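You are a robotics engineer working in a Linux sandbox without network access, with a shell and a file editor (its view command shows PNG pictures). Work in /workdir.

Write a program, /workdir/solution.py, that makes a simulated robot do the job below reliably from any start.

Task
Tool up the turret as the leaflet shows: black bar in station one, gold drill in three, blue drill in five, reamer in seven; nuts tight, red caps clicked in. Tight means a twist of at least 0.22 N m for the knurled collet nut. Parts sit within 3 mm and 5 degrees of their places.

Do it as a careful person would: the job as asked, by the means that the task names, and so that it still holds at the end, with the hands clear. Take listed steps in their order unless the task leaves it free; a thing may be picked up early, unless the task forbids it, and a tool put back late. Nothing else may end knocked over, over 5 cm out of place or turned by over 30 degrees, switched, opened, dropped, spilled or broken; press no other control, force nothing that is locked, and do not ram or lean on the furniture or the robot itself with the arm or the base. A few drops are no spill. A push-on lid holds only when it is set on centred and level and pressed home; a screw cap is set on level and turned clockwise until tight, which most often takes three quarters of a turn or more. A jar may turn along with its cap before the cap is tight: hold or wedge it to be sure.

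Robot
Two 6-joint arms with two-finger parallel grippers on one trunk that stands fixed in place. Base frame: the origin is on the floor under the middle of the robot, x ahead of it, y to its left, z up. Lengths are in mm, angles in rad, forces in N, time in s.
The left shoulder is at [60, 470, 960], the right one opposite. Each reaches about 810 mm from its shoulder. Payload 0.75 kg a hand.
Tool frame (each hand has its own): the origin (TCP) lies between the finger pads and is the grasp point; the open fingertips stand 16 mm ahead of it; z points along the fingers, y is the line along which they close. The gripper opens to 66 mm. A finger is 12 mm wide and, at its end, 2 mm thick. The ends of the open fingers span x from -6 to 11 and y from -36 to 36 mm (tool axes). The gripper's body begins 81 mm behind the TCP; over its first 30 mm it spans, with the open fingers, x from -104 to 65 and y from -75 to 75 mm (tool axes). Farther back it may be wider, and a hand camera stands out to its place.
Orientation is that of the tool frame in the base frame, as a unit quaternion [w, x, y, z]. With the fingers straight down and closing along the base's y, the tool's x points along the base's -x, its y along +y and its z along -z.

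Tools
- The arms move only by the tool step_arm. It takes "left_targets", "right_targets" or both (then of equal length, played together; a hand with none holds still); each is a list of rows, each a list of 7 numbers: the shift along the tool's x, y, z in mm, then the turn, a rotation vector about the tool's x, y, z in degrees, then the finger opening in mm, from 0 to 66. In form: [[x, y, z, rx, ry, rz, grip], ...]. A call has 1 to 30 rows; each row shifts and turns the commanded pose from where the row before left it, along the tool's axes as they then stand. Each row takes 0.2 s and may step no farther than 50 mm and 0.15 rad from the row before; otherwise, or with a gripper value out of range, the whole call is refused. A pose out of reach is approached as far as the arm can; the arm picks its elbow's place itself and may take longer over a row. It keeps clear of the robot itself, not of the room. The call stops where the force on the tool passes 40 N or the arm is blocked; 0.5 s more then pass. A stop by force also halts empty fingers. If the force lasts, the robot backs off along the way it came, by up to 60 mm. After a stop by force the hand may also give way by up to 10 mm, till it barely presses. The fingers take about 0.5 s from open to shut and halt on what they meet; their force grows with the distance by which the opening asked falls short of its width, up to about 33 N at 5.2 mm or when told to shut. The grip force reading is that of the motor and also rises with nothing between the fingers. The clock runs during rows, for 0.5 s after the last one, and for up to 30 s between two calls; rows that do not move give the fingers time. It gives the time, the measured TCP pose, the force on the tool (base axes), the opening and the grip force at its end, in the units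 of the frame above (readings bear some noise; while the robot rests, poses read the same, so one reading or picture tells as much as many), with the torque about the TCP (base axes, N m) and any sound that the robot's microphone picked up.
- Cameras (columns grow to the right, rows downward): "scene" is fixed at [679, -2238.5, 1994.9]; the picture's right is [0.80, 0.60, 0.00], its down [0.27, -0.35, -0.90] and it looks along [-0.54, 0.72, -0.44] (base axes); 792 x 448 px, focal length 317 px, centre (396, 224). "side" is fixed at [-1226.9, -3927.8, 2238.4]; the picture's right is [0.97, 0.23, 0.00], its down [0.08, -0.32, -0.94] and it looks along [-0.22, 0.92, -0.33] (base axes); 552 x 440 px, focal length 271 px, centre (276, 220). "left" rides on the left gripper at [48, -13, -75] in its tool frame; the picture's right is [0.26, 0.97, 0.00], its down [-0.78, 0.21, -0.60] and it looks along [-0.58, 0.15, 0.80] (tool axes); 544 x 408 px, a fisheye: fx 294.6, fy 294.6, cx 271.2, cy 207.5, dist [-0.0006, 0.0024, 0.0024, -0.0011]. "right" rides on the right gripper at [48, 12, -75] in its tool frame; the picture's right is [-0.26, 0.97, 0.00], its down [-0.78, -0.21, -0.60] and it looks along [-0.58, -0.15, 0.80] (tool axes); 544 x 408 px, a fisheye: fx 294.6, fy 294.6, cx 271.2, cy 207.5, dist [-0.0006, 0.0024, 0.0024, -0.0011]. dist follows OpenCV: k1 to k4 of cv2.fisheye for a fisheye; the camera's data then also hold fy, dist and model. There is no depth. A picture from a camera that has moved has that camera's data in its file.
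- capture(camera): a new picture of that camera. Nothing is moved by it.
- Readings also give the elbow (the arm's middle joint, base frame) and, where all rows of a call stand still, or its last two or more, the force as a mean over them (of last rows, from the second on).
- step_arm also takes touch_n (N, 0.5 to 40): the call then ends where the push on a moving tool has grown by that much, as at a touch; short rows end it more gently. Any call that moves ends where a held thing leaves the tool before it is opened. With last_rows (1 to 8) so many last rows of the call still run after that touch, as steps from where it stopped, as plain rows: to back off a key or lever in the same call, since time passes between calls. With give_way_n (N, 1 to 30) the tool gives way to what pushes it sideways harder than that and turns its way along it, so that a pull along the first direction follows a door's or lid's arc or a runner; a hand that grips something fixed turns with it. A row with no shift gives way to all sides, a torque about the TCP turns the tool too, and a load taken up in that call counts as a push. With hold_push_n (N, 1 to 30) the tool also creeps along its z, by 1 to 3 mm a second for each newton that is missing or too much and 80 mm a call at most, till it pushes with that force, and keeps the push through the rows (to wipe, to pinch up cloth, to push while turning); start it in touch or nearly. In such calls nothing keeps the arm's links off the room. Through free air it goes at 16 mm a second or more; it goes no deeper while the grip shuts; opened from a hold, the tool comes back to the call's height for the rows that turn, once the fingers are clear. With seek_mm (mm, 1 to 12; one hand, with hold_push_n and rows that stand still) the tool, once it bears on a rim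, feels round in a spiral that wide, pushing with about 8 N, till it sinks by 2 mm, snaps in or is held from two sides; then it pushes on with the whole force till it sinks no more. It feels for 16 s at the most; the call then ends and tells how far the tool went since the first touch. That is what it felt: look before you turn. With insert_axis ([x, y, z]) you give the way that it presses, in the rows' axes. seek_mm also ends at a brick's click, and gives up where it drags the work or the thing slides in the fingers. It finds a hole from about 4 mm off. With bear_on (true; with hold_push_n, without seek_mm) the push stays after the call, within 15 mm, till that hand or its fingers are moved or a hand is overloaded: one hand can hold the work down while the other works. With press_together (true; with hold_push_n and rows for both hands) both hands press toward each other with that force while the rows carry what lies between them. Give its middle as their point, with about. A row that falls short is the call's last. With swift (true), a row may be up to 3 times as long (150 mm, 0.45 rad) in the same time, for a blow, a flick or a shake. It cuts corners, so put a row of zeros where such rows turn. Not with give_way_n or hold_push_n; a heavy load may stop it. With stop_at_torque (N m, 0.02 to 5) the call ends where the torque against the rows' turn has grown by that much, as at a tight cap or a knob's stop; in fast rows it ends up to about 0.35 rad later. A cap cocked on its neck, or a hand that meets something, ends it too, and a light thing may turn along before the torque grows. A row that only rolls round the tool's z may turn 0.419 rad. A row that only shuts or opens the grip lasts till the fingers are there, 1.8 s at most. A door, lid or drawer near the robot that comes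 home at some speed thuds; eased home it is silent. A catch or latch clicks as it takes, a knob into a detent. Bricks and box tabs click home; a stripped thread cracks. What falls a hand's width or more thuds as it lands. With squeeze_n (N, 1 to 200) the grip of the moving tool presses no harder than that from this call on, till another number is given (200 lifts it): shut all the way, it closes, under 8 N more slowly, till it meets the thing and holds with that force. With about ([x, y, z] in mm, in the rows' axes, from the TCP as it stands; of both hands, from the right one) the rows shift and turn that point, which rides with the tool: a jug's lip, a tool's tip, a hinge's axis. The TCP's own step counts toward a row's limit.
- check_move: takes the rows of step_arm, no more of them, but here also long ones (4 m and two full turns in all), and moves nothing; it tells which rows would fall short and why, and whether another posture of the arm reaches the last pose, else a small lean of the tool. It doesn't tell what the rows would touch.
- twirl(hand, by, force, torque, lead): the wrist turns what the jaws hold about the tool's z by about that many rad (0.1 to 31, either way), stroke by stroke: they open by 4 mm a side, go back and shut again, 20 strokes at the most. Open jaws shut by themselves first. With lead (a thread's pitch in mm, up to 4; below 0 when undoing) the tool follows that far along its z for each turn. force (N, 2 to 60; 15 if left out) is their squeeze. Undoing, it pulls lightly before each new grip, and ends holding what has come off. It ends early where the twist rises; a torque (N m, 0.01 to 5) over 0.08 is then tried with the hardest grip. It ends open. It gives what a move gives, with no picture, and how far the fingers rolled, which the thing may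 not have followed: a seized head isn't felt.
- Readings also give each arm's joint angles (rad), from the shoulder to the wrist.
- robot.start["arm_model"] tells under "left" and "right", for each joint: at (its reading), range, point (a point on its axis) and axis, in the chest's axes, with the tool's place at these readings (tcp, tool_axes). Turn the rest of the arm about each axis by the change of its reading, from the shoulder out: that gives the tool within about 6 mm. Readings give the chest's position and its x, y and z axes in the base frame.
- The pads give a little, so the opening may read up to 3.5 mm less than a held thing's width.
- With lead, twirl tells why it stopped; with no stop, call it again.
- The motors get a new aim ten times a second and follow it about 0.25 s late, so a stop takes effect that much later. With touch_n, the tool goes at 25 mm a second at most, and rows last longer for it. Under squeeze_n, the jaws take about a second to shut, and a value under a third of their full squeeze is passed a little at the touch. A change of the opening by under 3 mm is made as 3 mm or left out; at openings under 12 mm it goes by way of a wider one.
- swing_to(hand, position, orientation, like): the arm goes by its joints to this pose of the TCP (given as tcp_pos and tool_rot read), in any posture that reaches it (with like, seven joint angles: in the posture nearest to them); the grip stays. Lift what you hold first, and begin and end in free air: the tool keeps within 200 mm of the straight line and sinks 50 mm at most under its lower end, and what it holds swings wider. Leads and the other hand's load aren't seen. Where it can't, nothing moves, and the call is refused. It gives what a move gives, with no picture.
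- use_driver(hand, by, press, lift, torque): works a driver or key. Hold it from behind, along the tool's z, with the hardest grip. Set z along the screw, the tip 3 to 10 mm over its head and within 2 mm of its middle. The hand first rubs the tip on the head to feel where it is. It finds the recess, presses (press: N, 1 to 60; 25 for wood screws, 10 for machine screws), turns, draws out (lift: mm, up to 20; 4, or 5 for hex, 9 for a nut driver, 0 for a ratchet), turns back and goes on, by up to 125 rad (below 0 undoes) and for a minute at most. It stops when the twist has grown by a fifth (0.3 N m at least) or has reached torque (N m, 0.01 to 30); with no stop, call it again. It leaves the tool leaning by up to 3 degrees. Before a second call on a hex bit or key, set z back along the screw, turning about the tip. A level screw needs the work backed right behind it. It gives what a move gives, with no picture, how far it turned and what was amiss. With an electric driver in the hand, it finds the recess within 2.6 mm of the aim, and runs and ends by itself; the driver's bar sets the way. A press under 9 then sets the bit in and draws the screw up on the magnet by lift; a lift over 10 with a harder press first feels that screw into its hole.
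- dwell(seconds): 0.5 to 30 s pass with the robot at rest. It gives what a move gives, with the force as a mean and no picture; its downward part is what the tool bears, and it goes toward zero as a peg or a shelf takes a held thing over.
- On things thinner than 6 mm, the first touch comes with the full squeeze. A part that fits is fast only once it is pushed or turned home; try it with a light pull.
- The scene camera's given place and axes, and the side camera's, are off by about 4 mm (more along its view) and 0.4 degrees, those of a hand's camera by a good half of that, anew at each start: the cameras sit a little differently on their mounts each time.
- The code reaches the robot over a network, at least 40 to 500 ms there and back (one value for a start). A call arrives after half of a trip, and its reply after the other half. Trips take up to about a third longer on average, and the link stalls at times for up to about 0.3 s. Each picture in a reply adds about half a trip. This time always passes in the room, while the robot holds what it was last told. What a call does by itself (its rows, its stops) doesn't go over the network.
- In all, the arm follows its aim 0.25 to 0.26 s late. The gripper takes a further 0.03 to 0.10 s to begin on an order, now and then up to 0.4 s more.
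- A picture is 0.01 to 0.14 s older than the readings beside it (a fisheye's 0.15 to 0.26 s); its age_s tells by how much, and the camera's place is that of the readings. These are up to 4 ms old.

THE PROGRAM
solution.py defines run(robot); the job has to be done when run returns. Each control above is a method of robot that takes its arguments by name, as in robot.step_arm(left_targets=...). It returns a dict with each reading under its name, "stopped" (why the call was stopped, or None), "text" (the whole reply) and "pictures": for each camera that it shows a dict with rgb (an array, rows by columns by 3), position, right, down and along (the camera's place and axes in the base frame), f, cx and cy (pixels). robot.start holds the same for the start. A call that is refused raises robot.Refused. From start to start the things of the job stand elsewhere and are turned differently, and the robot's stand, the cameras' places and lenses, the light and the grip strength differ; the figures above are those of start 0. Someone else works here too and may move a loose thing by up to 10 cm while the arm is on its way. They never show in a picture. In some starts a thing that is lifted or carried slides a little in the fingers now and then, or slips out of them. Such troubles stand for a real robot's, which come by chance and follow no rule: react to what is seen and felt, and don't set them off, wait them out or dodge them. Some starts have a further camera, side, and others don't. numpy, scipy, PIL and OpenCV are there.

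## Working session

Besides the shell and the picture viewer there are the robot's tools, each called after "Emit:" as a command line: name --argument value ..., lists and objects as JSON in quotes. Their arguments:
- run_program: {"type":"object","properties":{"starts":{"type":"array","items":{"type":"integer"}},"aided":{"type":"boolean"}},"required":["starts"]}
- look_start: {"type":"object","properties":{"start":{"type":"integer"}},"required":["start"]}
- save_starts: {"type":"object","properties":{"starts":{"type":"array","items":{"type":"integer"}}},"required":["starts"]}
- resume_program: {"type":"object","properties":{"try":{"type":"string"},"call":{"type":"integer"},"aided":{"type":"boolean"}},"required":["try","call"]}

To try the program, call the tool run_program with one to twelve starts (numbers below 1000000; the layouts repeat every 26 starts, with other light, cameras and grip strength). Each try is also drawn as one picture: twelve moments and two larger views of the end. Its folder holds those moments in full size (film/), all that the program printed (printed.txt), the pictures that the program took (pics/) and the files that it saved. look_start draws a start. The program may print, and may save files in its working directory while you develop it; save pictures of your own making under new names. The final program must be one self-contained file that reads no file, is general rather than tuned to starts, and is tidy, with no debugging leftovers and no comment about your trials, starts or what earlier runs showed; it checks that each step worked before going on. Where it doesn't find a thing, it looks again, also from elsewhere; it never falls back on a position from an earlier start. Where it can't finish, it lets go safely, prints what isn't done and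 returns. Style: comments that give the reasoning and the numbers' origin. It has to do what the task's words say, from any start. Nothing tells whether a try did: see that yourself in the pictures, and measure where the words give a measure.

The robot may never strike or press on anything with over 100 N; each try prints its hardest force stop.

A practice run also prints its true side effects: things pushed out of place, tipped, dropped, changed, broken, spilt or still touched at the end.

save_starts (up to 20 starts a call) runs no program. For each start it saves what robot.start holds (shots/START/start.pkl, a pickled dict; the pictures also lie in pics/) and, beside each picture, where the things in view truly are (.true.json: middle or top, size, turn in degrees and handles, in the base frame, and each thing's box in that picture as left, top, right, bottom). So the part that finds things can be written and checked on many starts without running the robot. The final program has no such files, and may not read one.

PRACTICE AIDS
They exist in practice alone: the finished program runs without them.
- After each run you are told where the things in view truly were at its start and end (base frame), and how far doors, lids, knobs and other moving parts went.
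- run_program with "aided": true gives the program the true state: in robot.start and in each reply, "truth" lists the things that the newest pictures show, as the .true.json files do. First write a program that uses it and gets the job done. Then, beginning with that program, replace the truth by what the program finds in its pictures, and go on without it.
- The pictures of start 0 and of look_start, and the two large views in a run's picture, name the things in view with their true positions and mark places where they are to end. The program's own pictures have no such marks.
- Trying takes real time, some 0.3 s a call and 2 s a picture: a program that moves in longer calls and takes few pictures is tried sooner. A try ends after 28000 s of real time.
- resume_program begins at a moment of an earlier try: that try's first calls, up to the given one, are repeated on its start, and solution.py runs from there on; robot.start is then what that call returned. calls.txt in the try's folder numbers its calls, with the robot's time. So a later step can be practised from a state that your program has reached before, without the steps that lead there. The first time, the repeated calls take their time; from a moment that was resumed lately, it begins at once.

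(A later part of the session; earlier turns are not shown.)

```bash
cd /workdir; cat > tab.py <<'E'
import json,glob
for s in range(26):
    T={}
    for f in glob.glob(f'shots/{s}/pics/*.true.json'):
        for t in json.load(open(f))['things']:
            T[(t['name'],tuple(t['centre']))]=t
    print('---',s,len(T))
    for k in sorted(T):
        t=T[k]
        print('   %-20s %s yaw %4d tilt %3d z %s %s'%(t['name'],[int(v) for v in t['centre']],t['yaw'],t['tilt'],[int(v) for v in t['foot_top_z']],{a:b for a,b in t.items() if a not in('name','centre','yaw','tilt','foot_top_z','size','box')} or ''))
E
python3 tab.py | head -270
```

```text
--- 0 16
   blanking cap         [572, -239, 754] yaw    8 tilt   0 z [740, 768] 
   blanking cap         [590, -180, 754] yaw -126 tilt   0 z [740, 768] 
   boring bar           [505, -327, 794] yaw  -90 tilt   0 z [745, 843] 
   boring holder        [310, 165, 775] yaw   46 tilt   0 z [740, 810] 
   boring holder        [600, 212, 775] yaw  -49 tilt   0 z [740, 810] 
   collet holder        [322, 278, 778] yaw   54 tilt   0 z [740, 816] 
   collet holder        [572, 109, 785] yaw  149 tilt   3 z [746, 825] 
   knurled collet nut   [276, -12, 753] yaw   45 tilt   0 z [740, 766] 
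   knurled collet nut   [279, -115, 753] yaw   59 tilt   0 z [740, 766] 
   reamer               [505, -382, 796] yaw  -90 tilt   0 z [745, 847] 
   reducing sleeve      [286, -203, 759] yaw  -85 tilt   0 z [740, 779] 
   reducing sleeve      [688, -347, 759] yaw  176 tilt   0 z [740, 779] 
   short spot drill     [505, -437, 785] yaw  -90 tilt   0 z [745, 825] 
   spring collet        [279, -319, 759] yaw -157 tilt   0 z [740, 778] 
   spring collet        [284, -406, 759] yaw -131 tilt   0 z [740, 778] 
   twist drill          [505, -272, 801] yaw  -90 tilt   0 z [745, 857] 
--- 1 16
   blanking cap         [271, -214, 754] yaw    0 tilt   0 z [740, 768] 
   blanking cap         [340, -363, 762] yaw -127 tilt   0 z [748, 776] 
   blanking cap         [444, -133, 754] yaw  153 tilt   0 z [740, 768] 
   blanking cap         [567, -230, 754] yaw   27 tilt   0 z [740, 768] 
   boring bar           [505, -227, 794] yaw  -90 tilt   0 z [745, 843] 
   boring holder        [335, 404, 775] yaw  148 tilt   0 z [740, 810] 
   boring holder        [554, 149, 775] yaw   95 tilt   0 z [740, 810] 
   collet holder        [321, 204, 763] yaw  -90 tilt  90 z [739, 787] 
   collet holder        [644, 341, 778] yaw  -71 tilt   0 z [740, 816] 
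   knurled collet nut   [296, 297, 753] yaw  178 tilt   0 z [740, 766] 
   knurled collet nut   [536, 411, 753] yaw  -13 tilt   0 z [740, 766] 
   reducing sleeve      [320, 158, 759] yaw   31 tilt   0 z [740, 779] 
   reducing sleeve      [618, -342, 759] yaw  -47 tilt   0 z [740, 779] 
   spring collet        [274, -158, 759] yaw  151 tilt   0 z [740, 778] 
   spring collet        [628, -267, 759] yaw  -46 tilt   0 z [740, 778] 
   twist drill          [505, -173, 801] yaw  -90 tilt   0 z [745, 857] 
--- 2 16
   blanking cap         [373, -226, 754] yaw  -40 tilt  68 z [731, 777] 
   blanking cap         [451, -599, 754] yaw   71 tilt   0 z [740, 768] 
   boring bar           [555, -377, 794] yaw  -90 tilt   0 z [745, 843] 
   boring holder        [332, 98, 775] yaw  -17 tilt   0 z [740, 810] 
   boring holder        [509, 272, 775] yaw  137 tilt   0 z [740, 810] 
   collet holder        [425, 274, 778] yaw  110 tilt   0 z [740, 816] 
   collet holder        [640, 41, 778] yaw   20 tilt   0 z [740, 816] 
   knurled collet nut   [324, -129, 753] yaw  -42 tilt   0 z [740, 766] 
   knurled collet nut   [496, 7, 753] yaw   62 tilt   0 z [740, 766] 
   reamer               [555, -432, 796] yaw  -90 tilt   0 z [745, 847] 
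   reducing sleeve      [382, -34, 759] yaw  -36 tilt   0 z [740, 779] 
   reducing sleeve      [639, -283, 759] yaw  115 tilt   0 z [740, 779] 
   short spot drill     [555, -488, 785] yaw  -90 tilt   0 z [745, 825] 
   spring collet        [321, -215, 759] yaw   -5 tilt   0 z [740, 778] 
   spring collet        [371, -624, 759] yaw   98 tilt   0 z [740, 778] 
   twist drill          [555, -323, 801] yaw  -90 tilt   0 z [745, 857] 
--- 3 16
   blanking cap         [383, -262, 754] yaw  -64 tilt   0 z [740, 768] 
   blanking cap         [387, -170, 754] yaw  -80 tilt   0 z [740, 768] 
   blanking cap         [392, -34, 754] yaw -164 tilt   0 z [740, 768] 
   boring bar           [605, -227, 794] yaw  -90 tilt   0 z [745, 843] 
   boring holder        [378, 109, 775] yaw  173 tilt   0 z [740, 810] 
   boring holder        [440, 299, 775] yaw  180 tilt   0 z [740, 810] 
   collet holder        [363, 344, 778] yaw -130 tilt   0 z [740, 816] 
   collet holder        [660, 129, 778] yaw -146 tilt   0 z [740, 816] 
   knurled collet nut   [453, 175, 753] yaw   19 tilt   0 z [740, 766] 
   knurled collet nut   [564, 439, 753] yaw   29 tilt   0 z [740, 766] 
   reamer               [605, -282, 796] yaw  -90 tilt   0 z [745, 847] 
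   reducing sleeve      [482, -414, 759] yaw -146 tilt   0 z [740, 779] 
   reducing sleeve      [735, -190, 759] yaw -180 tilt   0 z [740, 779] 
   spring collet        [628, -424, 759] yaw -170 tilt   0 z [740, 778] 
   spring collet        [755, -350, 759] yaw  109 tilt   0 z [740, 778] 
   twist drill          [605, -173, 801] yaw  -90 tilt   0 z [745, 857] 
--- 4 14
   blanking cap         [292, -197, 754] yaw   19 tilt   0 z [740, 768] 
   blanking cap         [398, -564, 754] yaw -117 tilt   0 z [740, 768] 
   blanking cap         [578, -246, 754] yaw  -41 tilt   0 z [740, 768] 
   boring holder        [519, 326, 775] yaw -127 tilt   0 z [740, 810] 
   boring holder        [591, 107, 775] yaw  169 tilt   0 z [740, 810] 
   collet holder        [353, 299, 762] yaw -151 tilt  69 z [720, 805] 
   collet holder        [578, 27, 778] yaw   60 tilt   0 z [740, 816] 
   knurled collet nut   [282, 104, 753] yaw -147 tilt   0 z [740, 766] 
   knurled collet nut   [318, 198, 753] yaw   -4 tilt   0 z [740, 766] 
   reducing sleeve      [297, -73, 759] yaw    6 tilt   0 z [740, 779] 
   reducing sleeve      [617, -398, 759] yaw  -12 tilt   0 z [740, 779] 
   spring collet        [460, -407, 759] yaw  136 tilt   0 z [740, 778] 
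   spring collet        [462, -215, 759] yaw -105 tilt   0 z [740, 778] 
   twist drill          [505, -273, 801] yaw  -90 tilt   0 z [745, 857] 
--- 5 16
   blanking cap         [333, -434, 754] yaw  115 tilt   0 z [740, 768] 
   blanking cap         [349, -105, 754] yaw   37 tilt   0 z [740, 768] 
   blanking cap         [636, -287, 754] yaw  -25 tilt   0 z [740, 768] 
   blanking cap         [638, -226, 754] yaw  139 tilt   0 z [740, 768] 
   boring bar           [555, -227, 794] yaw  -90 tilt   0 z [745, 843] 
   boring holder        [372, 406, 775] yaw   56 tilt   0 z [740, 810] 
   boring holder        [723, 285, 775] yaw -117 tilt   0 z [740, 810] 
   collet holder        [545, 376, 778] yaw  -31 tilt   0 z [740, 816] 
   collet holder        [572, 159, 778] yaw  113 tilt   0 z [740, 816] 
   knurled collet nut   [343, 287, 753] yaw  116 tilt   0 z [740, 766] 
   knurled collet nut   [375, 148, 753] yaw   26 tilt   0 z [740, 766] 
   reducing sleeve      [335, 65, 759] yaw -153 tilt   0 z [740, 779] 
   reducing sleeve      [624, -130, 759] yaw -112 tilt   0 z [740, 779] 
   spring collet        [510, -208, 759] yaw   59 tilt   0 z [740, 778] 
   spring collet        [745, -263, 759] yaw  124 tilt   0 z [740, 778] 
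   twist drill          [555, -173, 801] yaw  -90 tilt   0 z [745, 857] 
--- 6 16
   blanking cap         [287, -102, 754] yaw   98 tilt   0 z [740, 768] 
   blanking cap         [445, -119, 754] yaw  -99 tilt   0 z [740, 768] 
   blanking cap         [650, -371, 754] yaw  -56 tilt   0 z [740, 768] 
   boring bar           [505, -227, 794] yaw  -90 tilt   0 z [745, 843] 
   boring holder        [291, 261, 775] yaw  113 tilt   0 z [740, 810] 
   boring holder        [343, 166, 775] yaw   94 tilt   0 z [740, 810] 
   collet holder        [417, 419, 763] yaw   -1 tilt  90 z [735, 790] 
   knurled collet nut   [289, -22, 753] yaw -151 tilt   0 z [740, 766] 
   knurled collet nut   [359, 285, 753] yaw    2 tilt   0 z [740, 766] 
   reamer               [505, -282, 796] yaw  -90 tilt   0 z [745, 847] 
   reducing sleeve      [273, -190, 759] yaw   75 tilt   0 z [740, 779] 
   reducing sleeve      [352, -450, 759] yaw  -95 tilt   0 z [740, 779] 
   short spot drill     [505, -338, 785] yaw  -90 tilt   0 z [745, 825] 
   spring collet        [458, -328, 759] yaw   72 tilt   0 z [740, 778] 
   spring collet        [627, -242, 759] yaw  -47 tilt   0 z [740, 778] 
   twist drill          [505, -173, 801] yaw  -90 tilt   0 z [745, 857] 
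--- 7 16
   blanking cap         [357, 7, 754] yaw  108 tilt   0 z [740, 768] 
   blanking cap         [628, -226, 754] yaw   75 tilt   0 z [740, 768] 
   boring bar           [555, -177, 794] yaw  -90 tilt   0 z [745, 843] 
   boring holder        [342, 84, 775] yaw  162 tilt   0 z [740, 810] 
   boring holder        [692, 343, 775] yaw  180 tilt   0 z [740, 810] 
   collet holder        [346, 359, 778] yaw  -98 tilt   0 z [740, 816] 
   collet holder        [608, 209, 778] yaw   82 tilt   0 z [740, 816] 
   knurled collet nut   [341, 191, 753] yaw  173 tilt   0 z [740, 766] 
   knurled collet nut   [388, 423, 753] yaw   -4 tilt   0 z [740, 766] 
   reamer               [555, -232, 796] yaw  -90 tilt   0 z [745, 847] 
   reducing sleeve      [302, -143, 759] yaw -104 tilt   0 z [740, 779] 
   reducing sleeve      [647, 17, 759] yaw   -7 tilt   0 z [740, 779] 
   short spot drill     [555, -287, 785] yaw  -90 tilt   0 z [745, 825] 
   spring collet        [300, -50, 759] yaw  -80 tilt   0 z [740, 778] 
   spring collet        [632, -104, 759] yaw -152 tilt   0 z [740, 778] 
   twist drill          [555, -122, 801] yaw  -90 tilt   0 z [745, 857] 
--- 8 16
   blanking cap         [273, -9, 754] yaw  179 tilt   0 z [740, 768] 
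   blanking cap         [297, 93, 754] yaw  161 tilt   0 z [740, 768] 
   blanking cap         [339, -339, 754] yaw  149 tilt   0 z [740, 768] 
   boring bar           [505, -127, 794] yaw  -90 tilt   0 z [745, 843] 
   boring holder        [586, 157, 775] yaw   95 tilt   0 z [740, 810] 
   boring holder        [617, 421, 775] yaw  -55 tilt   0 z [740, 810] 
   collet holder        [313, 297, 778] yaw  130 tilt   0 z [740, 816] 
   collet holder        [410, 468, 778] yaw  118 tilt   0 z [740, 816] 
   knurled collet nut   [299, 380, 753] yaw  -53 tilt   0 z [740, 766] 
   knurled collet nut   [511, 499, 753] yaw  -34 tilt   0 z [740, 766] 
   reamer               [505, -182, 796] yaw  -90 tilt   0 z [745, 847] 
   reducing sleeve      [426, -24, 759] yaw  -73 tilt   0 z [740, 779] 
   reducing sleeve      [621, 94, 759] yaw -108 tilt   0 z [740, 779] 
   spring collet        [272, -212, 759] yaw  -70 tilt   0 z [740, 778] 
   spring collet        [602, -269, 759] yaw -115 tilt   0 z [740, 778] 
   twist drill          [505, -72, 801] yaw  -90 tilt   0 z [745, 857] 
--- 9 16
   blanking cap         [322, -217, 754] yaw  116 tilt   0 z [740, 768] 
   blanking cap         [353, -79, 754] yaw -130 tilt   0 z [740, 768] 
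   blanking cap         [667, -202, 754] yaw   19 tilt   0 z [740, 768] 
   boring bar           [555, -227, 794] yaw  -90 tilt   0 z [745, 843] 
   boring holder        [392, 181, 775] yaw  -90 tilt   0 z [740, 810] 
   boring holder        [554, 416, 775] yaw  -24 tilt   0 z [740, 810] 
   collet holder        [386, 272, 778] yaw   90 tilt   0 z [740, 816] 
   collet holder        [584, 140, 778] yaw   -8 tilt   0 z [740, 816] 
   knurled collet nut   [330, 386, 753] yaw  171 tilt   0 z [740, 766] 
   knurled collet nut   [658, 243, 753] yaw   10 tilt   0 z [740, 766] 
   reamer               [555, -282, 796] yaw  -90 tilt   0 z [745, 847] 
   reducing sleeve      [660, -38, 759] yaw   12 tilt   0 z [740, 779] 
   reducing sleeve      [717, -305, 759] yaw  -53 tilt   0 z [740, 779] 
   short spot drill     [555, -338, 785] yaw  -90 tilt   0 z [745, 825] 
   spring collet        [494, -346, 759] yaw  -51 tilt   0 z [740, 778] 
   twist drill          [555, -173, 801] yaw  -90 tilt   0 z [745, 857] 
--- 10 12
   blanking cap         [348, -96, 754] yaw   77 tilt   0 z [740, 768] 
   blanking cap         [406, -441, 754] yaw  137 tilt   0 z [740, 768] 
   boring holder        [478, 537, 763] yaw -145 tilt  90 z [737, 789] 
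   boring holder        [642, 184, 775] yaw   87 tilt   0 z [740, 810] 
   collet holder        [539, 409, 778] yaw  -95 tilt   0 z [740, 816] 
   collet holder        [723, 287, 778] yaw -113 tilt   0 z [740, 816] 
   knurled collet nut   [388, 299, 753] yaw   67 tilt   0 z [740, 766] 
   knurled collet nut   [725, 362, 753] yaw -148 tilt   0 z [740, 766] 
   reducing sleeve      [637, 52, 759] yaw  -59 tilt   0 z [740, 779] 
   reducing sleeve      [744, -325, 759] yaw  -24 tilt   0 z [740, 779] 
   spring collet        [454, -115, 759] yaw  116 tilt   0 z [740, 778] 
   twist drill          [555, -172, 801] yaw  -90 tilt   0 z [745, 857] 
--- 11 16
   blanking cap         [290, -46, 754] yaw   49 tilt   0 z [740, 768] 
   blanking cap         [580, -56, 754] yaw -122 tilt   0 z [740, 768] 
   boring bar           [505, -227, 794] yaw  -90 tilt   0 z [745, 843] 
   boring holder        [348, 386, 775] yaw -138 tilt   0 z [740, 810] 
   boring holder        [463, 383, 775] yaw  170 tilt   0 z [740, 810] 
   collet holder        [456, 163, 778] yaw  170 tilt  21 z [733, 824] 
   collet holder        [626, 316, 778] yaw  -60 tilt   0 z [740, 816] 
   knurled collet nut   [274, 130, 753] yaw   85 tilt   0 z [740, 766] 
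   knurled collet nut   [356, 214, 753] yaw  145 tilt   0 z [740, 766] 
   reamer               [505, -282, 796] yaw  -90 tilt   0 z [745, 847] 
   reducing sleeve      [574, -161, 759] yaw  -91 tilt   0 z [740, 779] 
   reducing sleeve      [654, -368, 759] yaw  -54 tilt   0 z [740, 779] 
   short spot drill     [505, -337, 785] yaw  -90 tilt   0 z [745, 825] 
   spring collet        [353, -486, 759] yaw  -94 tilt   0 z [740, 778] 
   spring collet        [466, -347, 759] yaw   39 tilt   2 z [740, 779] 
   twist drill          [505, -172, 801] yaw  -90 tilt   0 z [745, 857] 
--- 12 16
   blanking cap         [460, -227, 754] yaw  165 tilt   0 z [740, 768] 
   blanking cap         [510, -518, 754] yaw  124 tilt   0 z [740, 768] 
   blanking cap         [644, -287, 754] yaw   60 tilt   0 z [740, 768] 
   boring bar           [555, -327, 794] yaw  -90 tilt   0 z [745, 843] 
   boring holder        [343, 148, 775] yaw  -10 tilt   0 z [740, 810] 
   boring holder        [347, 65, 775] yaw   32 tilt   0 z [740, 810] 
   collet holder        [455, 61, 778] yaw -121 tilt   0 z [740, 816] 
   collet holder        [682, 258, 778] yaw  -51 tilt   0 z [740, 816] 
   knurled collet nut   [318, -154, 753] yaw  156 tilt   0 z [740, 766] 
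   knurled collet nut   [404, 277, 753] yaw -166 tilt   0 z [740, 766] 
   reamer               [555, -382, 796] yaw  -90 tilt   0 z [745, 847] 
   reducing sleeve      [317, -231, 759] yaw  132 tilt   0 z [740, 779] 
   reducing sleeve      [334, -52, 759] yaw -163 tilt   0 z [740, 779] 
   spring collet        [350, -559, 759] yaw  168 tilt   0 z [740, 778] 
   spring collet        [601, -361, 759] yaw -146 tilt   0 z [740, 778] 
   twist drill          [555, -273, 801] yaw  -90 tilt   0 z [745, 857] 
--- 13 16
   blanking cap         [328, -240, 754] yaw   91 tilt   0 z [740, 768] 
   blanking cap         [342, -87, 754] yaw   77 tilt   0 z [740, 768] 
   boring bar           [555, -227, 794] yaw  -90 tilt   0 z [745, 843] 
   boring holder        [376, 106, 775] yaw  -15 tilt   0 z [740, 810] 
   boring holder        [398, 401, 775] yaw   -7 tilt   0 z [740, 810] 
   collet holder        [576, 153, 762] yaw -117 tilt  70 z [723, 800] 
   collet holder        [640, 273, 778] yaw  -92 tilt   0 z [740, 816] 
   knurled collet nut   [362, 204, 753] yaw -164 tilt   0 z [740, 766] 
   knurled collet nut   [384, 293, 753] yaw   88 tilt   0 z [740, 766] 
   reamer               [555, -282, 796] yaw  -90 tilt   0 z [745, 847] 
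   reducing sleeve      [603, -152, 759] yaw  -61 tilt   0 z [740, 779] 
   reducing sleeve      [705, -305, 759] yaw -172 tilt   0 z [740, 779] 
   short spot drill     [555, -338, 785] yaw  -90 tilt   0 z [745, 825] 
   spring collet        [319, -296, 759] yaw -150 tilt   0 z [740, 778] 
   spring collet        [511, -217, 759] yaw   90 tilt   0 z [740, 778] 
   twist drill          [555, -173, 801] yaw  -90 tilt   0 z [745, 857] 
--- 14 15
   blanking cap         [333, -204, 754] yaw -106 tilt   0 z [740, 768] 
   blanking cap         [615, -315, 754] yaw  129 tilt   0 z [740, 768] 
   blanking cap         [644, -431, 754] yaw   63 tilt   0 z [740, 768] 
   boring bar           [555, -327, 794] yaw  -90 tilt   0 z [745, 843] 
   boring holder        [435, 285, 775] yaw -149 tilt   0 z [740, 810] 
   boring holder        [497, 61, 775] yaw  -17 tilt   0 z [740, 810] 
   collet holder        [564, 271, 778] yaw  -21 tilt   0 z [740, 816] 
   collet holder        [683, 208, 778] yaw  -89 tilt   0 z [740, 816] 
   knurled collet nut   [364, 191, 753] yaw   18 tilt   0 z [740, 766] 
   knurled collet nut   [396, 56, 753] yaw  112 tilt   0 z [740, 766] 
   reducing sleeve      [347, -126, 759] yaw   26 tilt   0 z [740, 779] 
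   reducing sleeve      [621, -186, 759] yaw   74 tilt   0 z [740, 779] 
   spring collet        [305, -354, 759] yaw -139 tilt   0 z [740, 778] 
   spring collet        [318, -425, 759] yaw   56 tilt   0 z [740, 778] 
   twist drill          [555, -272, 801] yaw  -90 tilt   0 z [745, 857] 
--- 15 16
   blanking cap         [304, 30, 754] yaw  117 tilt   0 z [740, 768] 
   blanking cap         [627, -174, 754] yaw -164 tilt   0 z [740, 768] 
   boring bar           [505, -127, 794] yaw  -90 tilt   0 z [745, 843] 
   boring holder        [316, 409, 775] yaw  -46 tilt   0 z [740, 810] 
   boring holder        [456, 521, 775] yaw  149 tilt   0 z [740, 810] 
   collet holder        [556, 220, 778] yaw  141 tilt   0 z [740, 816] 
   collet holder        [602, 410, 778] yaw   37 tilt   0 z [740, 816] 
   knurled collet nut   [290, 315, 753] yaw -145 tilt   0 z [740, 766] 
   knurled collet nut   [329, 523, 753] yaw  -78 tilt   0 z [740, 766] 
   reamer               [505, -182, 796] yaw  -90 tilt   0 z [745, 847] 
   reducing sleeve      [285, -96, 759] yaw  139 tilt   0 z [740, 779] 
   reducing sleeve      [455, -211, 759] yaw  174 tilt   0 z [740, 779] 
   short spot drill     [505, -238, 785] yaw  -90 tilt   0 z [745, 825] 
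   spring collet        [291, -247, 759] yaw -157 tilt   0 z [740, 778] 
   spring collet        [594, 67, 759] yaw  -86 tilt   0 z [740, 778] 
   twist drill          [505, -73, 801] yaw  -90 tilt   0 z [745, 857] 
--- 16 16
   blanking cap         [301, -144, 754] yaw  -56 tilt   0 z [740, 768] 
   blanking cap         [689, -357, 754] yaw  -61 tilt   0 z [740, 768] 
   boring bar           [505, -277, 794] yaw  -90 tilt   0 z [745, 843] 
   boring holder        [548, 337, 775] yaw -157 tilt   0 z [740, 810] 
```

```bash
cd /workdir; python3 tab.py | tail -n +270 | awk '/---/ || !/tilt   0 z \[74[05]/' ; mkdir -p v; cat > mont.py <<'E'
import sys,cv2,numpy as np
def mont(files,cols,out,scale=1,labels=None):
    ims=[cv2.imread(f) if isinstance(f,str) else f for f in files]
    h=max(i.shape[0] for i in ims);w=max(i.shape[1] for i in ims)
    rows=(len(ims)+cols-1)//cols
    M=np.zeros((rows*h,cols*w,3),np.uint8)
    for k,i in enumerate(ims):
        i=i.copy()
        lab=labels[k] if labels else (files[k][-32:] if isinstance(files[k],str) else '')
        cv2.putText(i,lab,(3,12),0,0.4,(0,255,255),1)
        M[k//cols*h:k//cols*h+i.shape[0],k%cols*w:k%cols*w+i.shape[1]]=i
    if scale!=1: M=cv2.resize(M,None,fx=scale,fy=scale,interpolation=cv2.INTER_CUBIC if scale>1 else cv2.INTER_AREA)
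    cv2.imwrite(out,M)
if __name__=='__main__':
    mont(sys.argv[4:],int(sys.argv[2]),sys.argv[1],float(sys.argv[3]))
E
python3 mont.py v/a.png 4 0.9 shots/{2,3,4,5,6,10}/pics/000_{right,left}.png
```

```text
--- 17 16
--- 18 16
--- 19 16
--- 20 16
--- 21 16
--- 22 16
   boring holder        [469, 421, 775] yaw  -70 tilt 180 z [740, 810] 
--- 23 15
--- 24 16
   boring holder        [705, 178, 781] yaw  121 tilt 152 z [737, 825] 
--- 25 16
```

View /workdir/v/a.png

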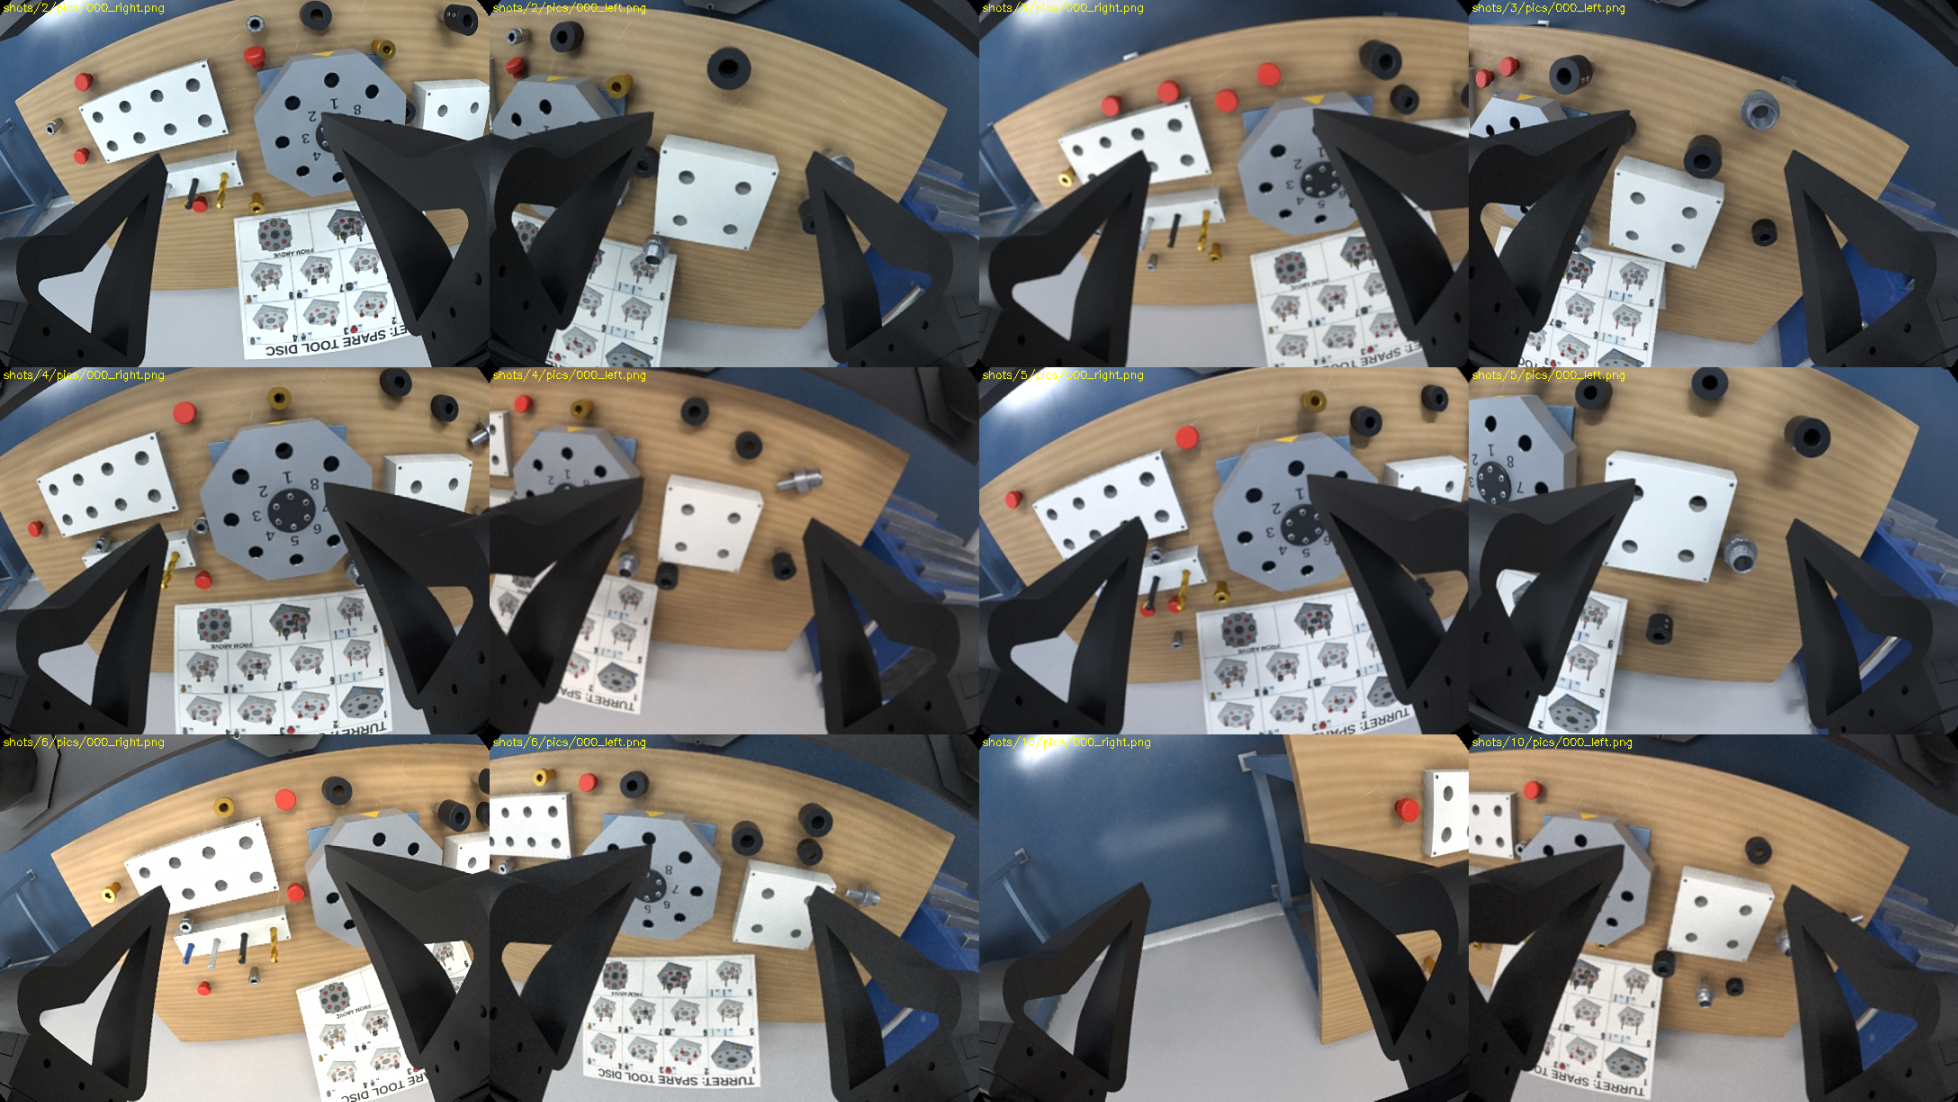

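```bash
cd /workdir; cat > base.py <<'E'
import numpy as np, cv2, pickle, math
from scipy.spatial.transform import Rotation as Rot
def q2R(q): return Rot.from_quat([q[1],q[2],q[3],q[0]]).as_matrix()
def R2q(R):
    q=Rot.from_matrix(R).as_quat(); return [q[3],q[0],q[1],q[2]]
def rv(v): return Rot.from_rotvec(v).as_matrix()
def Rz(a): return rv([0,0,math.radians(a)])
def Ry(a): return rv([0,math.radians(a),0])
def Rx(a): return rv([math.radians(a),0,0])
DOWN=np.diag([-1.,1,-1])
class Ex:
    def __init__(s,robot):
        s.r=robot; s.last=robot.start; s.log=[]; s.grip={'left':66,'right':66}
    def pose(s,h): return np.array(s.last[h+'_tcp_pos']),q2R(s.last[h+'_tool_rot'])
    def rows(s,h,p,R,grip=None,step=40,astep=0.14):
        p0,R0=s.pose(h)
        w=Rot.from_matrix(R0.T@R).as_rotvec(); d=np.array(p)-p0
        n=int(max(1,np.ceil(np.linalg.norm(d)/step),np.ceil(np.linalg.norm(w)/astep)))
        if grip is not None: s.grip[h]=grip
        out=[]
        for i in range(n):
            Ri=R0@rv(w*i/n)
            out.append(list(Ri.T@d/n)+list(np.degrees(w/n))+[s.grip[h]])
        return [[float(v) for v in r] for r in out]
    def call(s,name,**k):
        s.last=getattr(s.r,name)(**k)
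        s.log.append((name,k,s.last))
        return s.last
    def go(s,h,p,R,grip=None,step=40,**k):
        rows=s.rows(h,p,R,grip,step)
        for i in range(0,len(rows),30):
            r=s.call('step_arm',**{h+'_targets':rows[i:i+30]},**k)
        p1,R1=s.pose(h)
        print('go',h,np.round(p,1),'err',np.round(p1-p,1),np.round(np.degrees(Rot.from_matrix(R1@R.T).as_rotvec()),1),r['stopped'],r[h+'_contact_force'],'t',r['time'],list(r['pictures']), r[h+'_joint angles'])
        return r
    def cap(s,h):
        r=s.r.capture(camera=h); s.log.append(('capture',{'camera':h},r)); return r
    def save(s): pickle.dump(s.log,open('log.pkl','wb'))
E
cat > ex1.py <<'E'
def run(robot):
    e=Ex(robot)
    print([a for a in dir(robot) if not a.startswith('__')])
    r=e.go('left',[350,350,1050],DOWN)
    print(r['text']); print(r.keys())
    r=e.cap('left'); print(r['text']); print(r.keys())
    # camera upright: tool turned so that the picture is not upside down is impossible here; look at the leaflet from above
    for p,R in [([560,-80,1000],DOWN),([600,-80,960],Ry(-15)@DOWN),([640,-20,930],Ry(-15)@DOWN),([640,-130,930],Ry(-15)@DOWN),([620,-20,890],Ry(-15)@DOWN),([620,-130,890],Ry(-15)@DOWN),([450,-60,960],DOWN)]:
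        e.go('right',np.array(p,float),R)
        e.cap('right')
    e.save()
E
cat base.py ex1.py > solution.py; python3 - <<'E'
import pickle,numpy as np,cv2
s=pickle.load(open('/workdir/shots/0/start.pkl','rb'))
print(s['pictures'].keys())
def ray(p,u,v):
    x=(u-p['cx'])/p['f'];y=(v-p['cy'])/p['f'];t=np.hypot(x,y)
    d=np.array([x/t*np.sin(t),y/t*np.sin(t),np.cos(t)])
    return np.array([p['right'],p['down'],p['along']]).T@d
p=s['pictures']['right']
for uv in [(263,238),(277,397),(360,145),(354,84)]:
    d=ray(p,*uv)
    print(uv,[np.round(p['position']+d*(z-p['position'][2])/d[2]) for z in (740,800,900)])
E
```

```text
dict_keys(['scene', 'right', 'left', 'side'])
(263, 238) [array([ 629., -273.,  740.]), array([ 577., -257.,  800.]), array([ 492., -229.,  900.])]
(277, 397) [array([1607., -482.,  740.]), array([1417., -436.,  800.]), array([1102., -359.,  900.])]
(360, 145) [array([476., -70., 740.]), array([446., -82., 800.]), array([ 396., -102.,  900.])]
(354, 84) [array([375., -66., 740.]), array([359., -79., 800.]), array([ 333., -100.,  900.])]
```

```bash
cd /workdir; cat > ex1.py <<'E'
def run(robot):
    e=Ex(robot)
    print([a for a in dir(robot) if not a.startswith('__')])
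    r=e.go('left',[350,350,1050],DOWN)
    print(r['text']); print(r.keys())
    r=e.cap('left'); print(r['text']); print(r.keys())
    for p,R in [([500,-80,1000],DOWN),([540,-80,960],Ry(-15)@DOWN),([570,0,930],Ry(-15)@DOWN),([570,-160,930],Ry(-15)@DOWN),([600,0,980],Ry(-15)@DOWN),([600,-160,980],Ry(-15)@DOWN),([570,-160,860],Ry(-15)@DOWN),([570,-30,880],Ry(-15)@DOWN),([450,-60,960],DOWN)]:
        e.go('right',np.array(p,float),R,grip=0)
        e.cap('right')
    e.save()
E
cat base.py ex1.py > solution.py
```

```text
(no output)
```

Emit:
run_program --starts '[0]' --aided true

```text
start 0: the program ran to its end; ended at 24 s after 20 calls; force stops 0; side effects: none; picture: runs/004_start0/film.png
truly, at the start (base frame, mm): boring holder middle [600.0, 212.0, 775.0], turned -49.0 degrees; reducing sleeve middle [688.0, -347.0, 759.0], turned 176.0 degrees; boring holder middle [310.0, 165.0, 775.0], turned 46.0 degrees; reducing sleeve middle [286.0, -203.0, 759.0], turned -85.0 degrees; collet holder middle [322.0, 278.0, 778.0], turned 54.0 degrees; spring collet middle [284.0, -406.0, 759.0], turned -131.0 degrees; collet holder middle [572.0, 109.0, 785.0], turned 149.0 degrees; spring collet middle [279.0, -319.0, 759.0], turned -157.0 degrees; twist drill middle [505.0, -272.0, 801.0], turned -90.0 degrees; boring bar middle [505.0, -327.0, 794.0], turned -90.0 degrees; reamer middle [505.0, -382.0, 796.0], turned -90.0 degrees; short spot drill middle [505.0, -437.0, 785.0], turned -90.0 degrees; knurled collet nut middle [279.0, -115.0, 753.0], turned 59.0 degrees; knurled collet nut middle [276.0, -12.0, 753.0], turned 45.0 degrees; blanking cap middle [590.0, -180.0, 754.0], turned -126.0 degrees; blanking cap middle [572.0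, -239.0, 754.0], turned 8.0 degrees
truly, at the end (base frame, mm): boring holder middle [600.0, 212.0, 775.0], turned -49.0 degrees; reducing sleeve middle [688.0, -347.0, 759.0], turned 176.0 degrees; boring holder middle [310.0, 165.0, 775.0], turned 46.0 degrees; reducing sleeve middle [286.0, -203.0, 759.0], turned -85.0 degrees; collet holder middle [322.0, 278.0, 778.0], turned 54.0 degrees; spring collet middle [284.0, -406.0, 759.0], turned -131.0 degrees; collet holder middle [572.0, 109.0, 785.0], turned 149.0 degrees; spring collet middle [279.0, -319.0, 759.0], turned -157.0 degrees; twist drill middle [505.0, -272.0, 801.0], turned -90.0 degrees; boring bar middle [505.0, -327.0, 794.0], turned -90.0 degrees; reamer middle [505.0, -382.0, 796.0], turned -90.0 degrees; short spot drill middle [505.0, -437.0, 785.0], turned -90.0 degrees; knurled collet nut middle [279.0, -115.0, 753.0], turned 59.0 degrees; knurled collet nut middle [276.0, -12.0, 753.0], turned 45.0 degrees; blanking cap middle [553.0, -493.0, 754.0], turned -125.0 degrees; blanking cap middle [572.0, -239.0, 754.0], turned 8.0 degrees
: [-0.04, -0.11, 0.12]
left_gripper_width: 66.0
left_grip_force: 0.1
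left_joint angles: [0.389, -0.145, 0.0, 1.773, 0.01, 1.511, 0.394]
left_elbow: [74.1, 463.9, 1264.9]
right_tcp_pos: [310.5, -168.4, 1090.8]
right_tool_rot: [-0.009, -0.003, 1.0, -0.007]
right_contact_force: [-3.9, -3.3, -3.0]
right_moment: [0.08, -0.13, -0.06]
right_gripper_width: 66.0
right_grip_force: 0.1
right_joint angles: [0.874, 0.136, 0.0, 1.297, 0.005, 1.731, 0.869]
right_elbow: [124.1, -394.1, 1248.9]
left joints allow a turn about the tool's z of: [3.316, -2.618]
chest position: [0.1, 0.0, 960.0]
chest axes: [[1.0, 0.0, 0.0], [0.0, 1.0, 0.0], [0.0, 0.0, 1.0]]
dict_keys(['stopped', 'text', 'time', 'left_tcp_pos', 'left_tool_rot', 'left_contact_force', 'left_moment', 'left_gripper_width', 'left_grip_force', 'left_joint angles', 'left_elbow', 'right_tcp_pos', 'right_tool_rot', 'right_contact_force', 'right_moment', 'right_gripper_width', 'right_grip_force', 'right_joint angles', 'right_elbow', "left joints allow a turn about the tool's z of", 'chest position', 'chest axes', 'truth', 'pictures'])
taken
dict_keys(['stopped', 'text', 'taken', 'truth', 'pictures'])
go right [ 500.  -80. 1000.] err [-40.1 -17.4  20.6] [-0.1  0.   0.2] None [-5.0, -3.7, -0.3] t 5.2 [] [0.75, 0.895, 0.0, 0.267, 0.0, 1.981, 0.747]
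go right [540. -80. 960.] err [-37.4  -9.5  24.4] [ 0.   7.2 -0.1] None [-3.2, -1.9, 1.6] t 7.3 [] [0.742, 0.984, 0.0, 0.223, -0.096, 1.831, 0.714]
go right [570.   0. 930.] err [-66.6 -88.8  53.3] [ 0.   7.  -0.1] None [-2.8, -2.3, 2.1] t 9.2 [] [0.742, 0.99, 0.0, 0.218, -0.096, 1.829, 0.712]
go right [ 570. -160.  930.] err [  2.1   1.  -12. ] [-0.3  0.7 -0.3] None [18.7, 13.4, 0.6] t 11.5 [] [0.593, 0.813, 0.0, 0.796, -0.147, 1.332, 0.618]
go right [600.   0. 980.] err [ -22.6 -123.4  -36.6] [ 0.2 -0.3 -0.1] None [-6.4, -4.9, 0.1] t 13.6 [] [0.639, 1.047, 0.0, 0.26, -0.154, 1.614, 0.618]
go right [ 600. -160.  980.] err [-21.8  32.5 -35.8] [-0.1  0.1 -0.1] None [-2.3, -1.5, -0.5] t 15.5 [] [0.634, 1.051, 0.0, 0.253, -0.154, 1.628, 0.609]
go right [ 570. -160.  860.] err [-0.6 -0.1 -8.6] [-0.4  0.6  0.5] None [17.8, 12.1, -2.5] t 17.8 [] [0.593, 0.843, 0.0, 0.962, -0.157, 1.136, 0.637]
go right [570. -30. 880.] err [  1.  -58.8  -3.9] [ 0.5 -0.4  0.3] None [-5.5, -4.5, -0.2] t 20.2 [] [0.691, 1.124, 0.0, 0.337, -0.162, 1.466, 0.688]
go right [450. -60. 960.] err [-0.6 -0.3 -8.5] [-1.3 -0.1 -0.1] None [-0.3, -1.2, -5.1] t 22.7 [] [0.817, 0.906, 0.0, 0.487, -0.016, 1.765, 0.815]
```

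```bash
cd /workdir; ls runs/004_start0 runs/004_start0/*/; head -30 runs/004_start0/printed.txt; cat runs/004_start0/calls.txt | cut -c1-200; python3 mont.py v/a.png 4 0.9 runs/004_start0/pics/*right.png runs/004_start0/pics/*left.png
```

```text
runs/004_start0:
calls.txt
film
film.png
log.pkl
pics
printed.txt
solution.py

runs/004_start0/film/:
00_0s.png
01_0s.png
02_5s.png
03_5s.png
04_11s.png
05_11s.png
06_18s.png
07_18s.png
08_23s.png
09_23s.png
10_24s.png
11_24s.png

runs/004_start0/pics/:
000_left.json
000_left.png
000_right.json
000_right.png
000_scene.json
000_scene.png
000_side.json
000_side.png
002_left.json
002_left.png
005_right.json
005_right.png
007_right.json
007_right.png
009_right.json
009_right.png
012_right.json
012_right.png
014_right.json
014_right.png
016_right.json
016_right.png
019_right.json
019_right.png
021_right.json
021_right.png
023_right.json
023_right.png
['Refused', '_answer', '_n', 'start']
go left [ 350  350 1050] err [ 1.1 -1.6 -1.8] [-0.6  0.1  0.3] None [7.6, -3.8, 2.4] t 2.2 [] [0.389, -0.145, 0.0, 1.773, 0.01, 1.511, 0.394]
time: 2.2
left_tcp_pos: [351.1, 348.4, 1048.2]
left_tool_rot: [-0.001, -0.003, 1.0, -0.005]
left_contact_force: [7.6, -3.8, 2.4]
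left_moment: [-0.04, -0.11, 0.12]
left_gripper_width: 66.0
left_grip_force: 0.1
left_joint angles: [0.389, -0.145, 0.0, 1.773, 0.01, 1.511, 0.394]
left_elbow: [74.1, 463.9, 1264.9]
right_tcp_pos: [310.5, -168.4, 1090.8]
right_tool_rot: [-0.009, -0.003, 1.0, -0.007]
right_contact_force: [-3.9, -3.3, -3.0]
right_moment: [0.08, -0.13, -0.06]
right_gripper_width: 66.0
right_grip_force: 0.1
right_joint angles: [0.874, 0.136, 0.0, 1.297, 0.005, 1.731, 0.869]
right_elbow: [124.1, -394.1, 1248.9]
left joints allow a turn about the tool's z of: [3.316, -2.618]
chest position: [0.1, 0.0, 960.0]
chest axes: [[1.0, 0.0, 0.0], [0.0, 1.0, 0.0], [0.0, 0.0, 1.0]]
dict_keys(['stopped', 'text', 'time', 'left_tcp_pos', 'left_tool_rot', 'left_contact_force', 'left_moment', 'left_gripper_width', 'left_grip_force', 'left_joint angles', 'left_elbow', 'right_tcp_pos', 'right_tool_rot', 'right_contact_force', 'right_moment', 'right_gripper_width', 'right_grip_force', 'right_joint angles', 'right_elbow', "left joints allow a turn about the tool's z of", 'chest position', 'chest axes', 'truth', 'pictures'])
taken
dict_keys(['stopped', 'text', 'taken', 'truth', 'pictures'])
go right [ 500.  -80. 1000.] err [-40.1 -17.4  20.6] [-0.1  0.   0.2] None [-5.0, -3.7, -0.3] t 5.2 [] [0.75, 0.895, 0.0, 0.267, 0.0, 1.981, 0.747]
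go right [540. -80. 960.] err [-37.4  -9.5  24.4] [ 0.   7.2 -0.1] None [-3.2, -1.9, 1.6] t 7.3 [] [0.742, 0.984, 0.0, 0.223, -0.096, 1.831, 0.714]
go right [570.   0. 930.] err [-66.6 -88.8  53.3] [ 0.   7.  -0.1] None [-2.8, -2.3, 2.1] t 9.2 [] [0.742, 0.99, 0.0, 0.218, -0.096, 1.829, 0.712]
go right [ 570. -160.  930.] err [  2.1   1.  -12. ] [-0.3  0.7 -0.3] None [18.7, 13.4, 0.6] t 11.5 [] [0.593, 0.813, 0.0, 0.796, -0.147, 1.332, 0.618]
go right [600.   0. 980.] err [ -22.6 -123.4  -36.6] [ 0.2 -0.3 -0.1] None [-6.4, -4.9, 0.1] t 13.6 [] [0.639, 1.047, 0.0, 0.26, -0.154, 1.614, 0.618]
1 2.2 s step_arm
2 2.6 s capture
3 5.2 s step_arm
4 5.7 s capture
5 7.3 s step_arm
6 7.8 s capture
7 9.2 s step_arm
8 9.6 s capture
9 11.5 s step_arm
10 11.9 s capture
11 13.6 s step_arm
12 14.1 s capture
13 15.5 s step_arm
14 15.9 s capture
15 17.8 s step_arm
16 18.2 s capture
17 20.2 s step_arm
18 20.7 s capture
19 22.7 s step_arm
20 23.2 s capture
```

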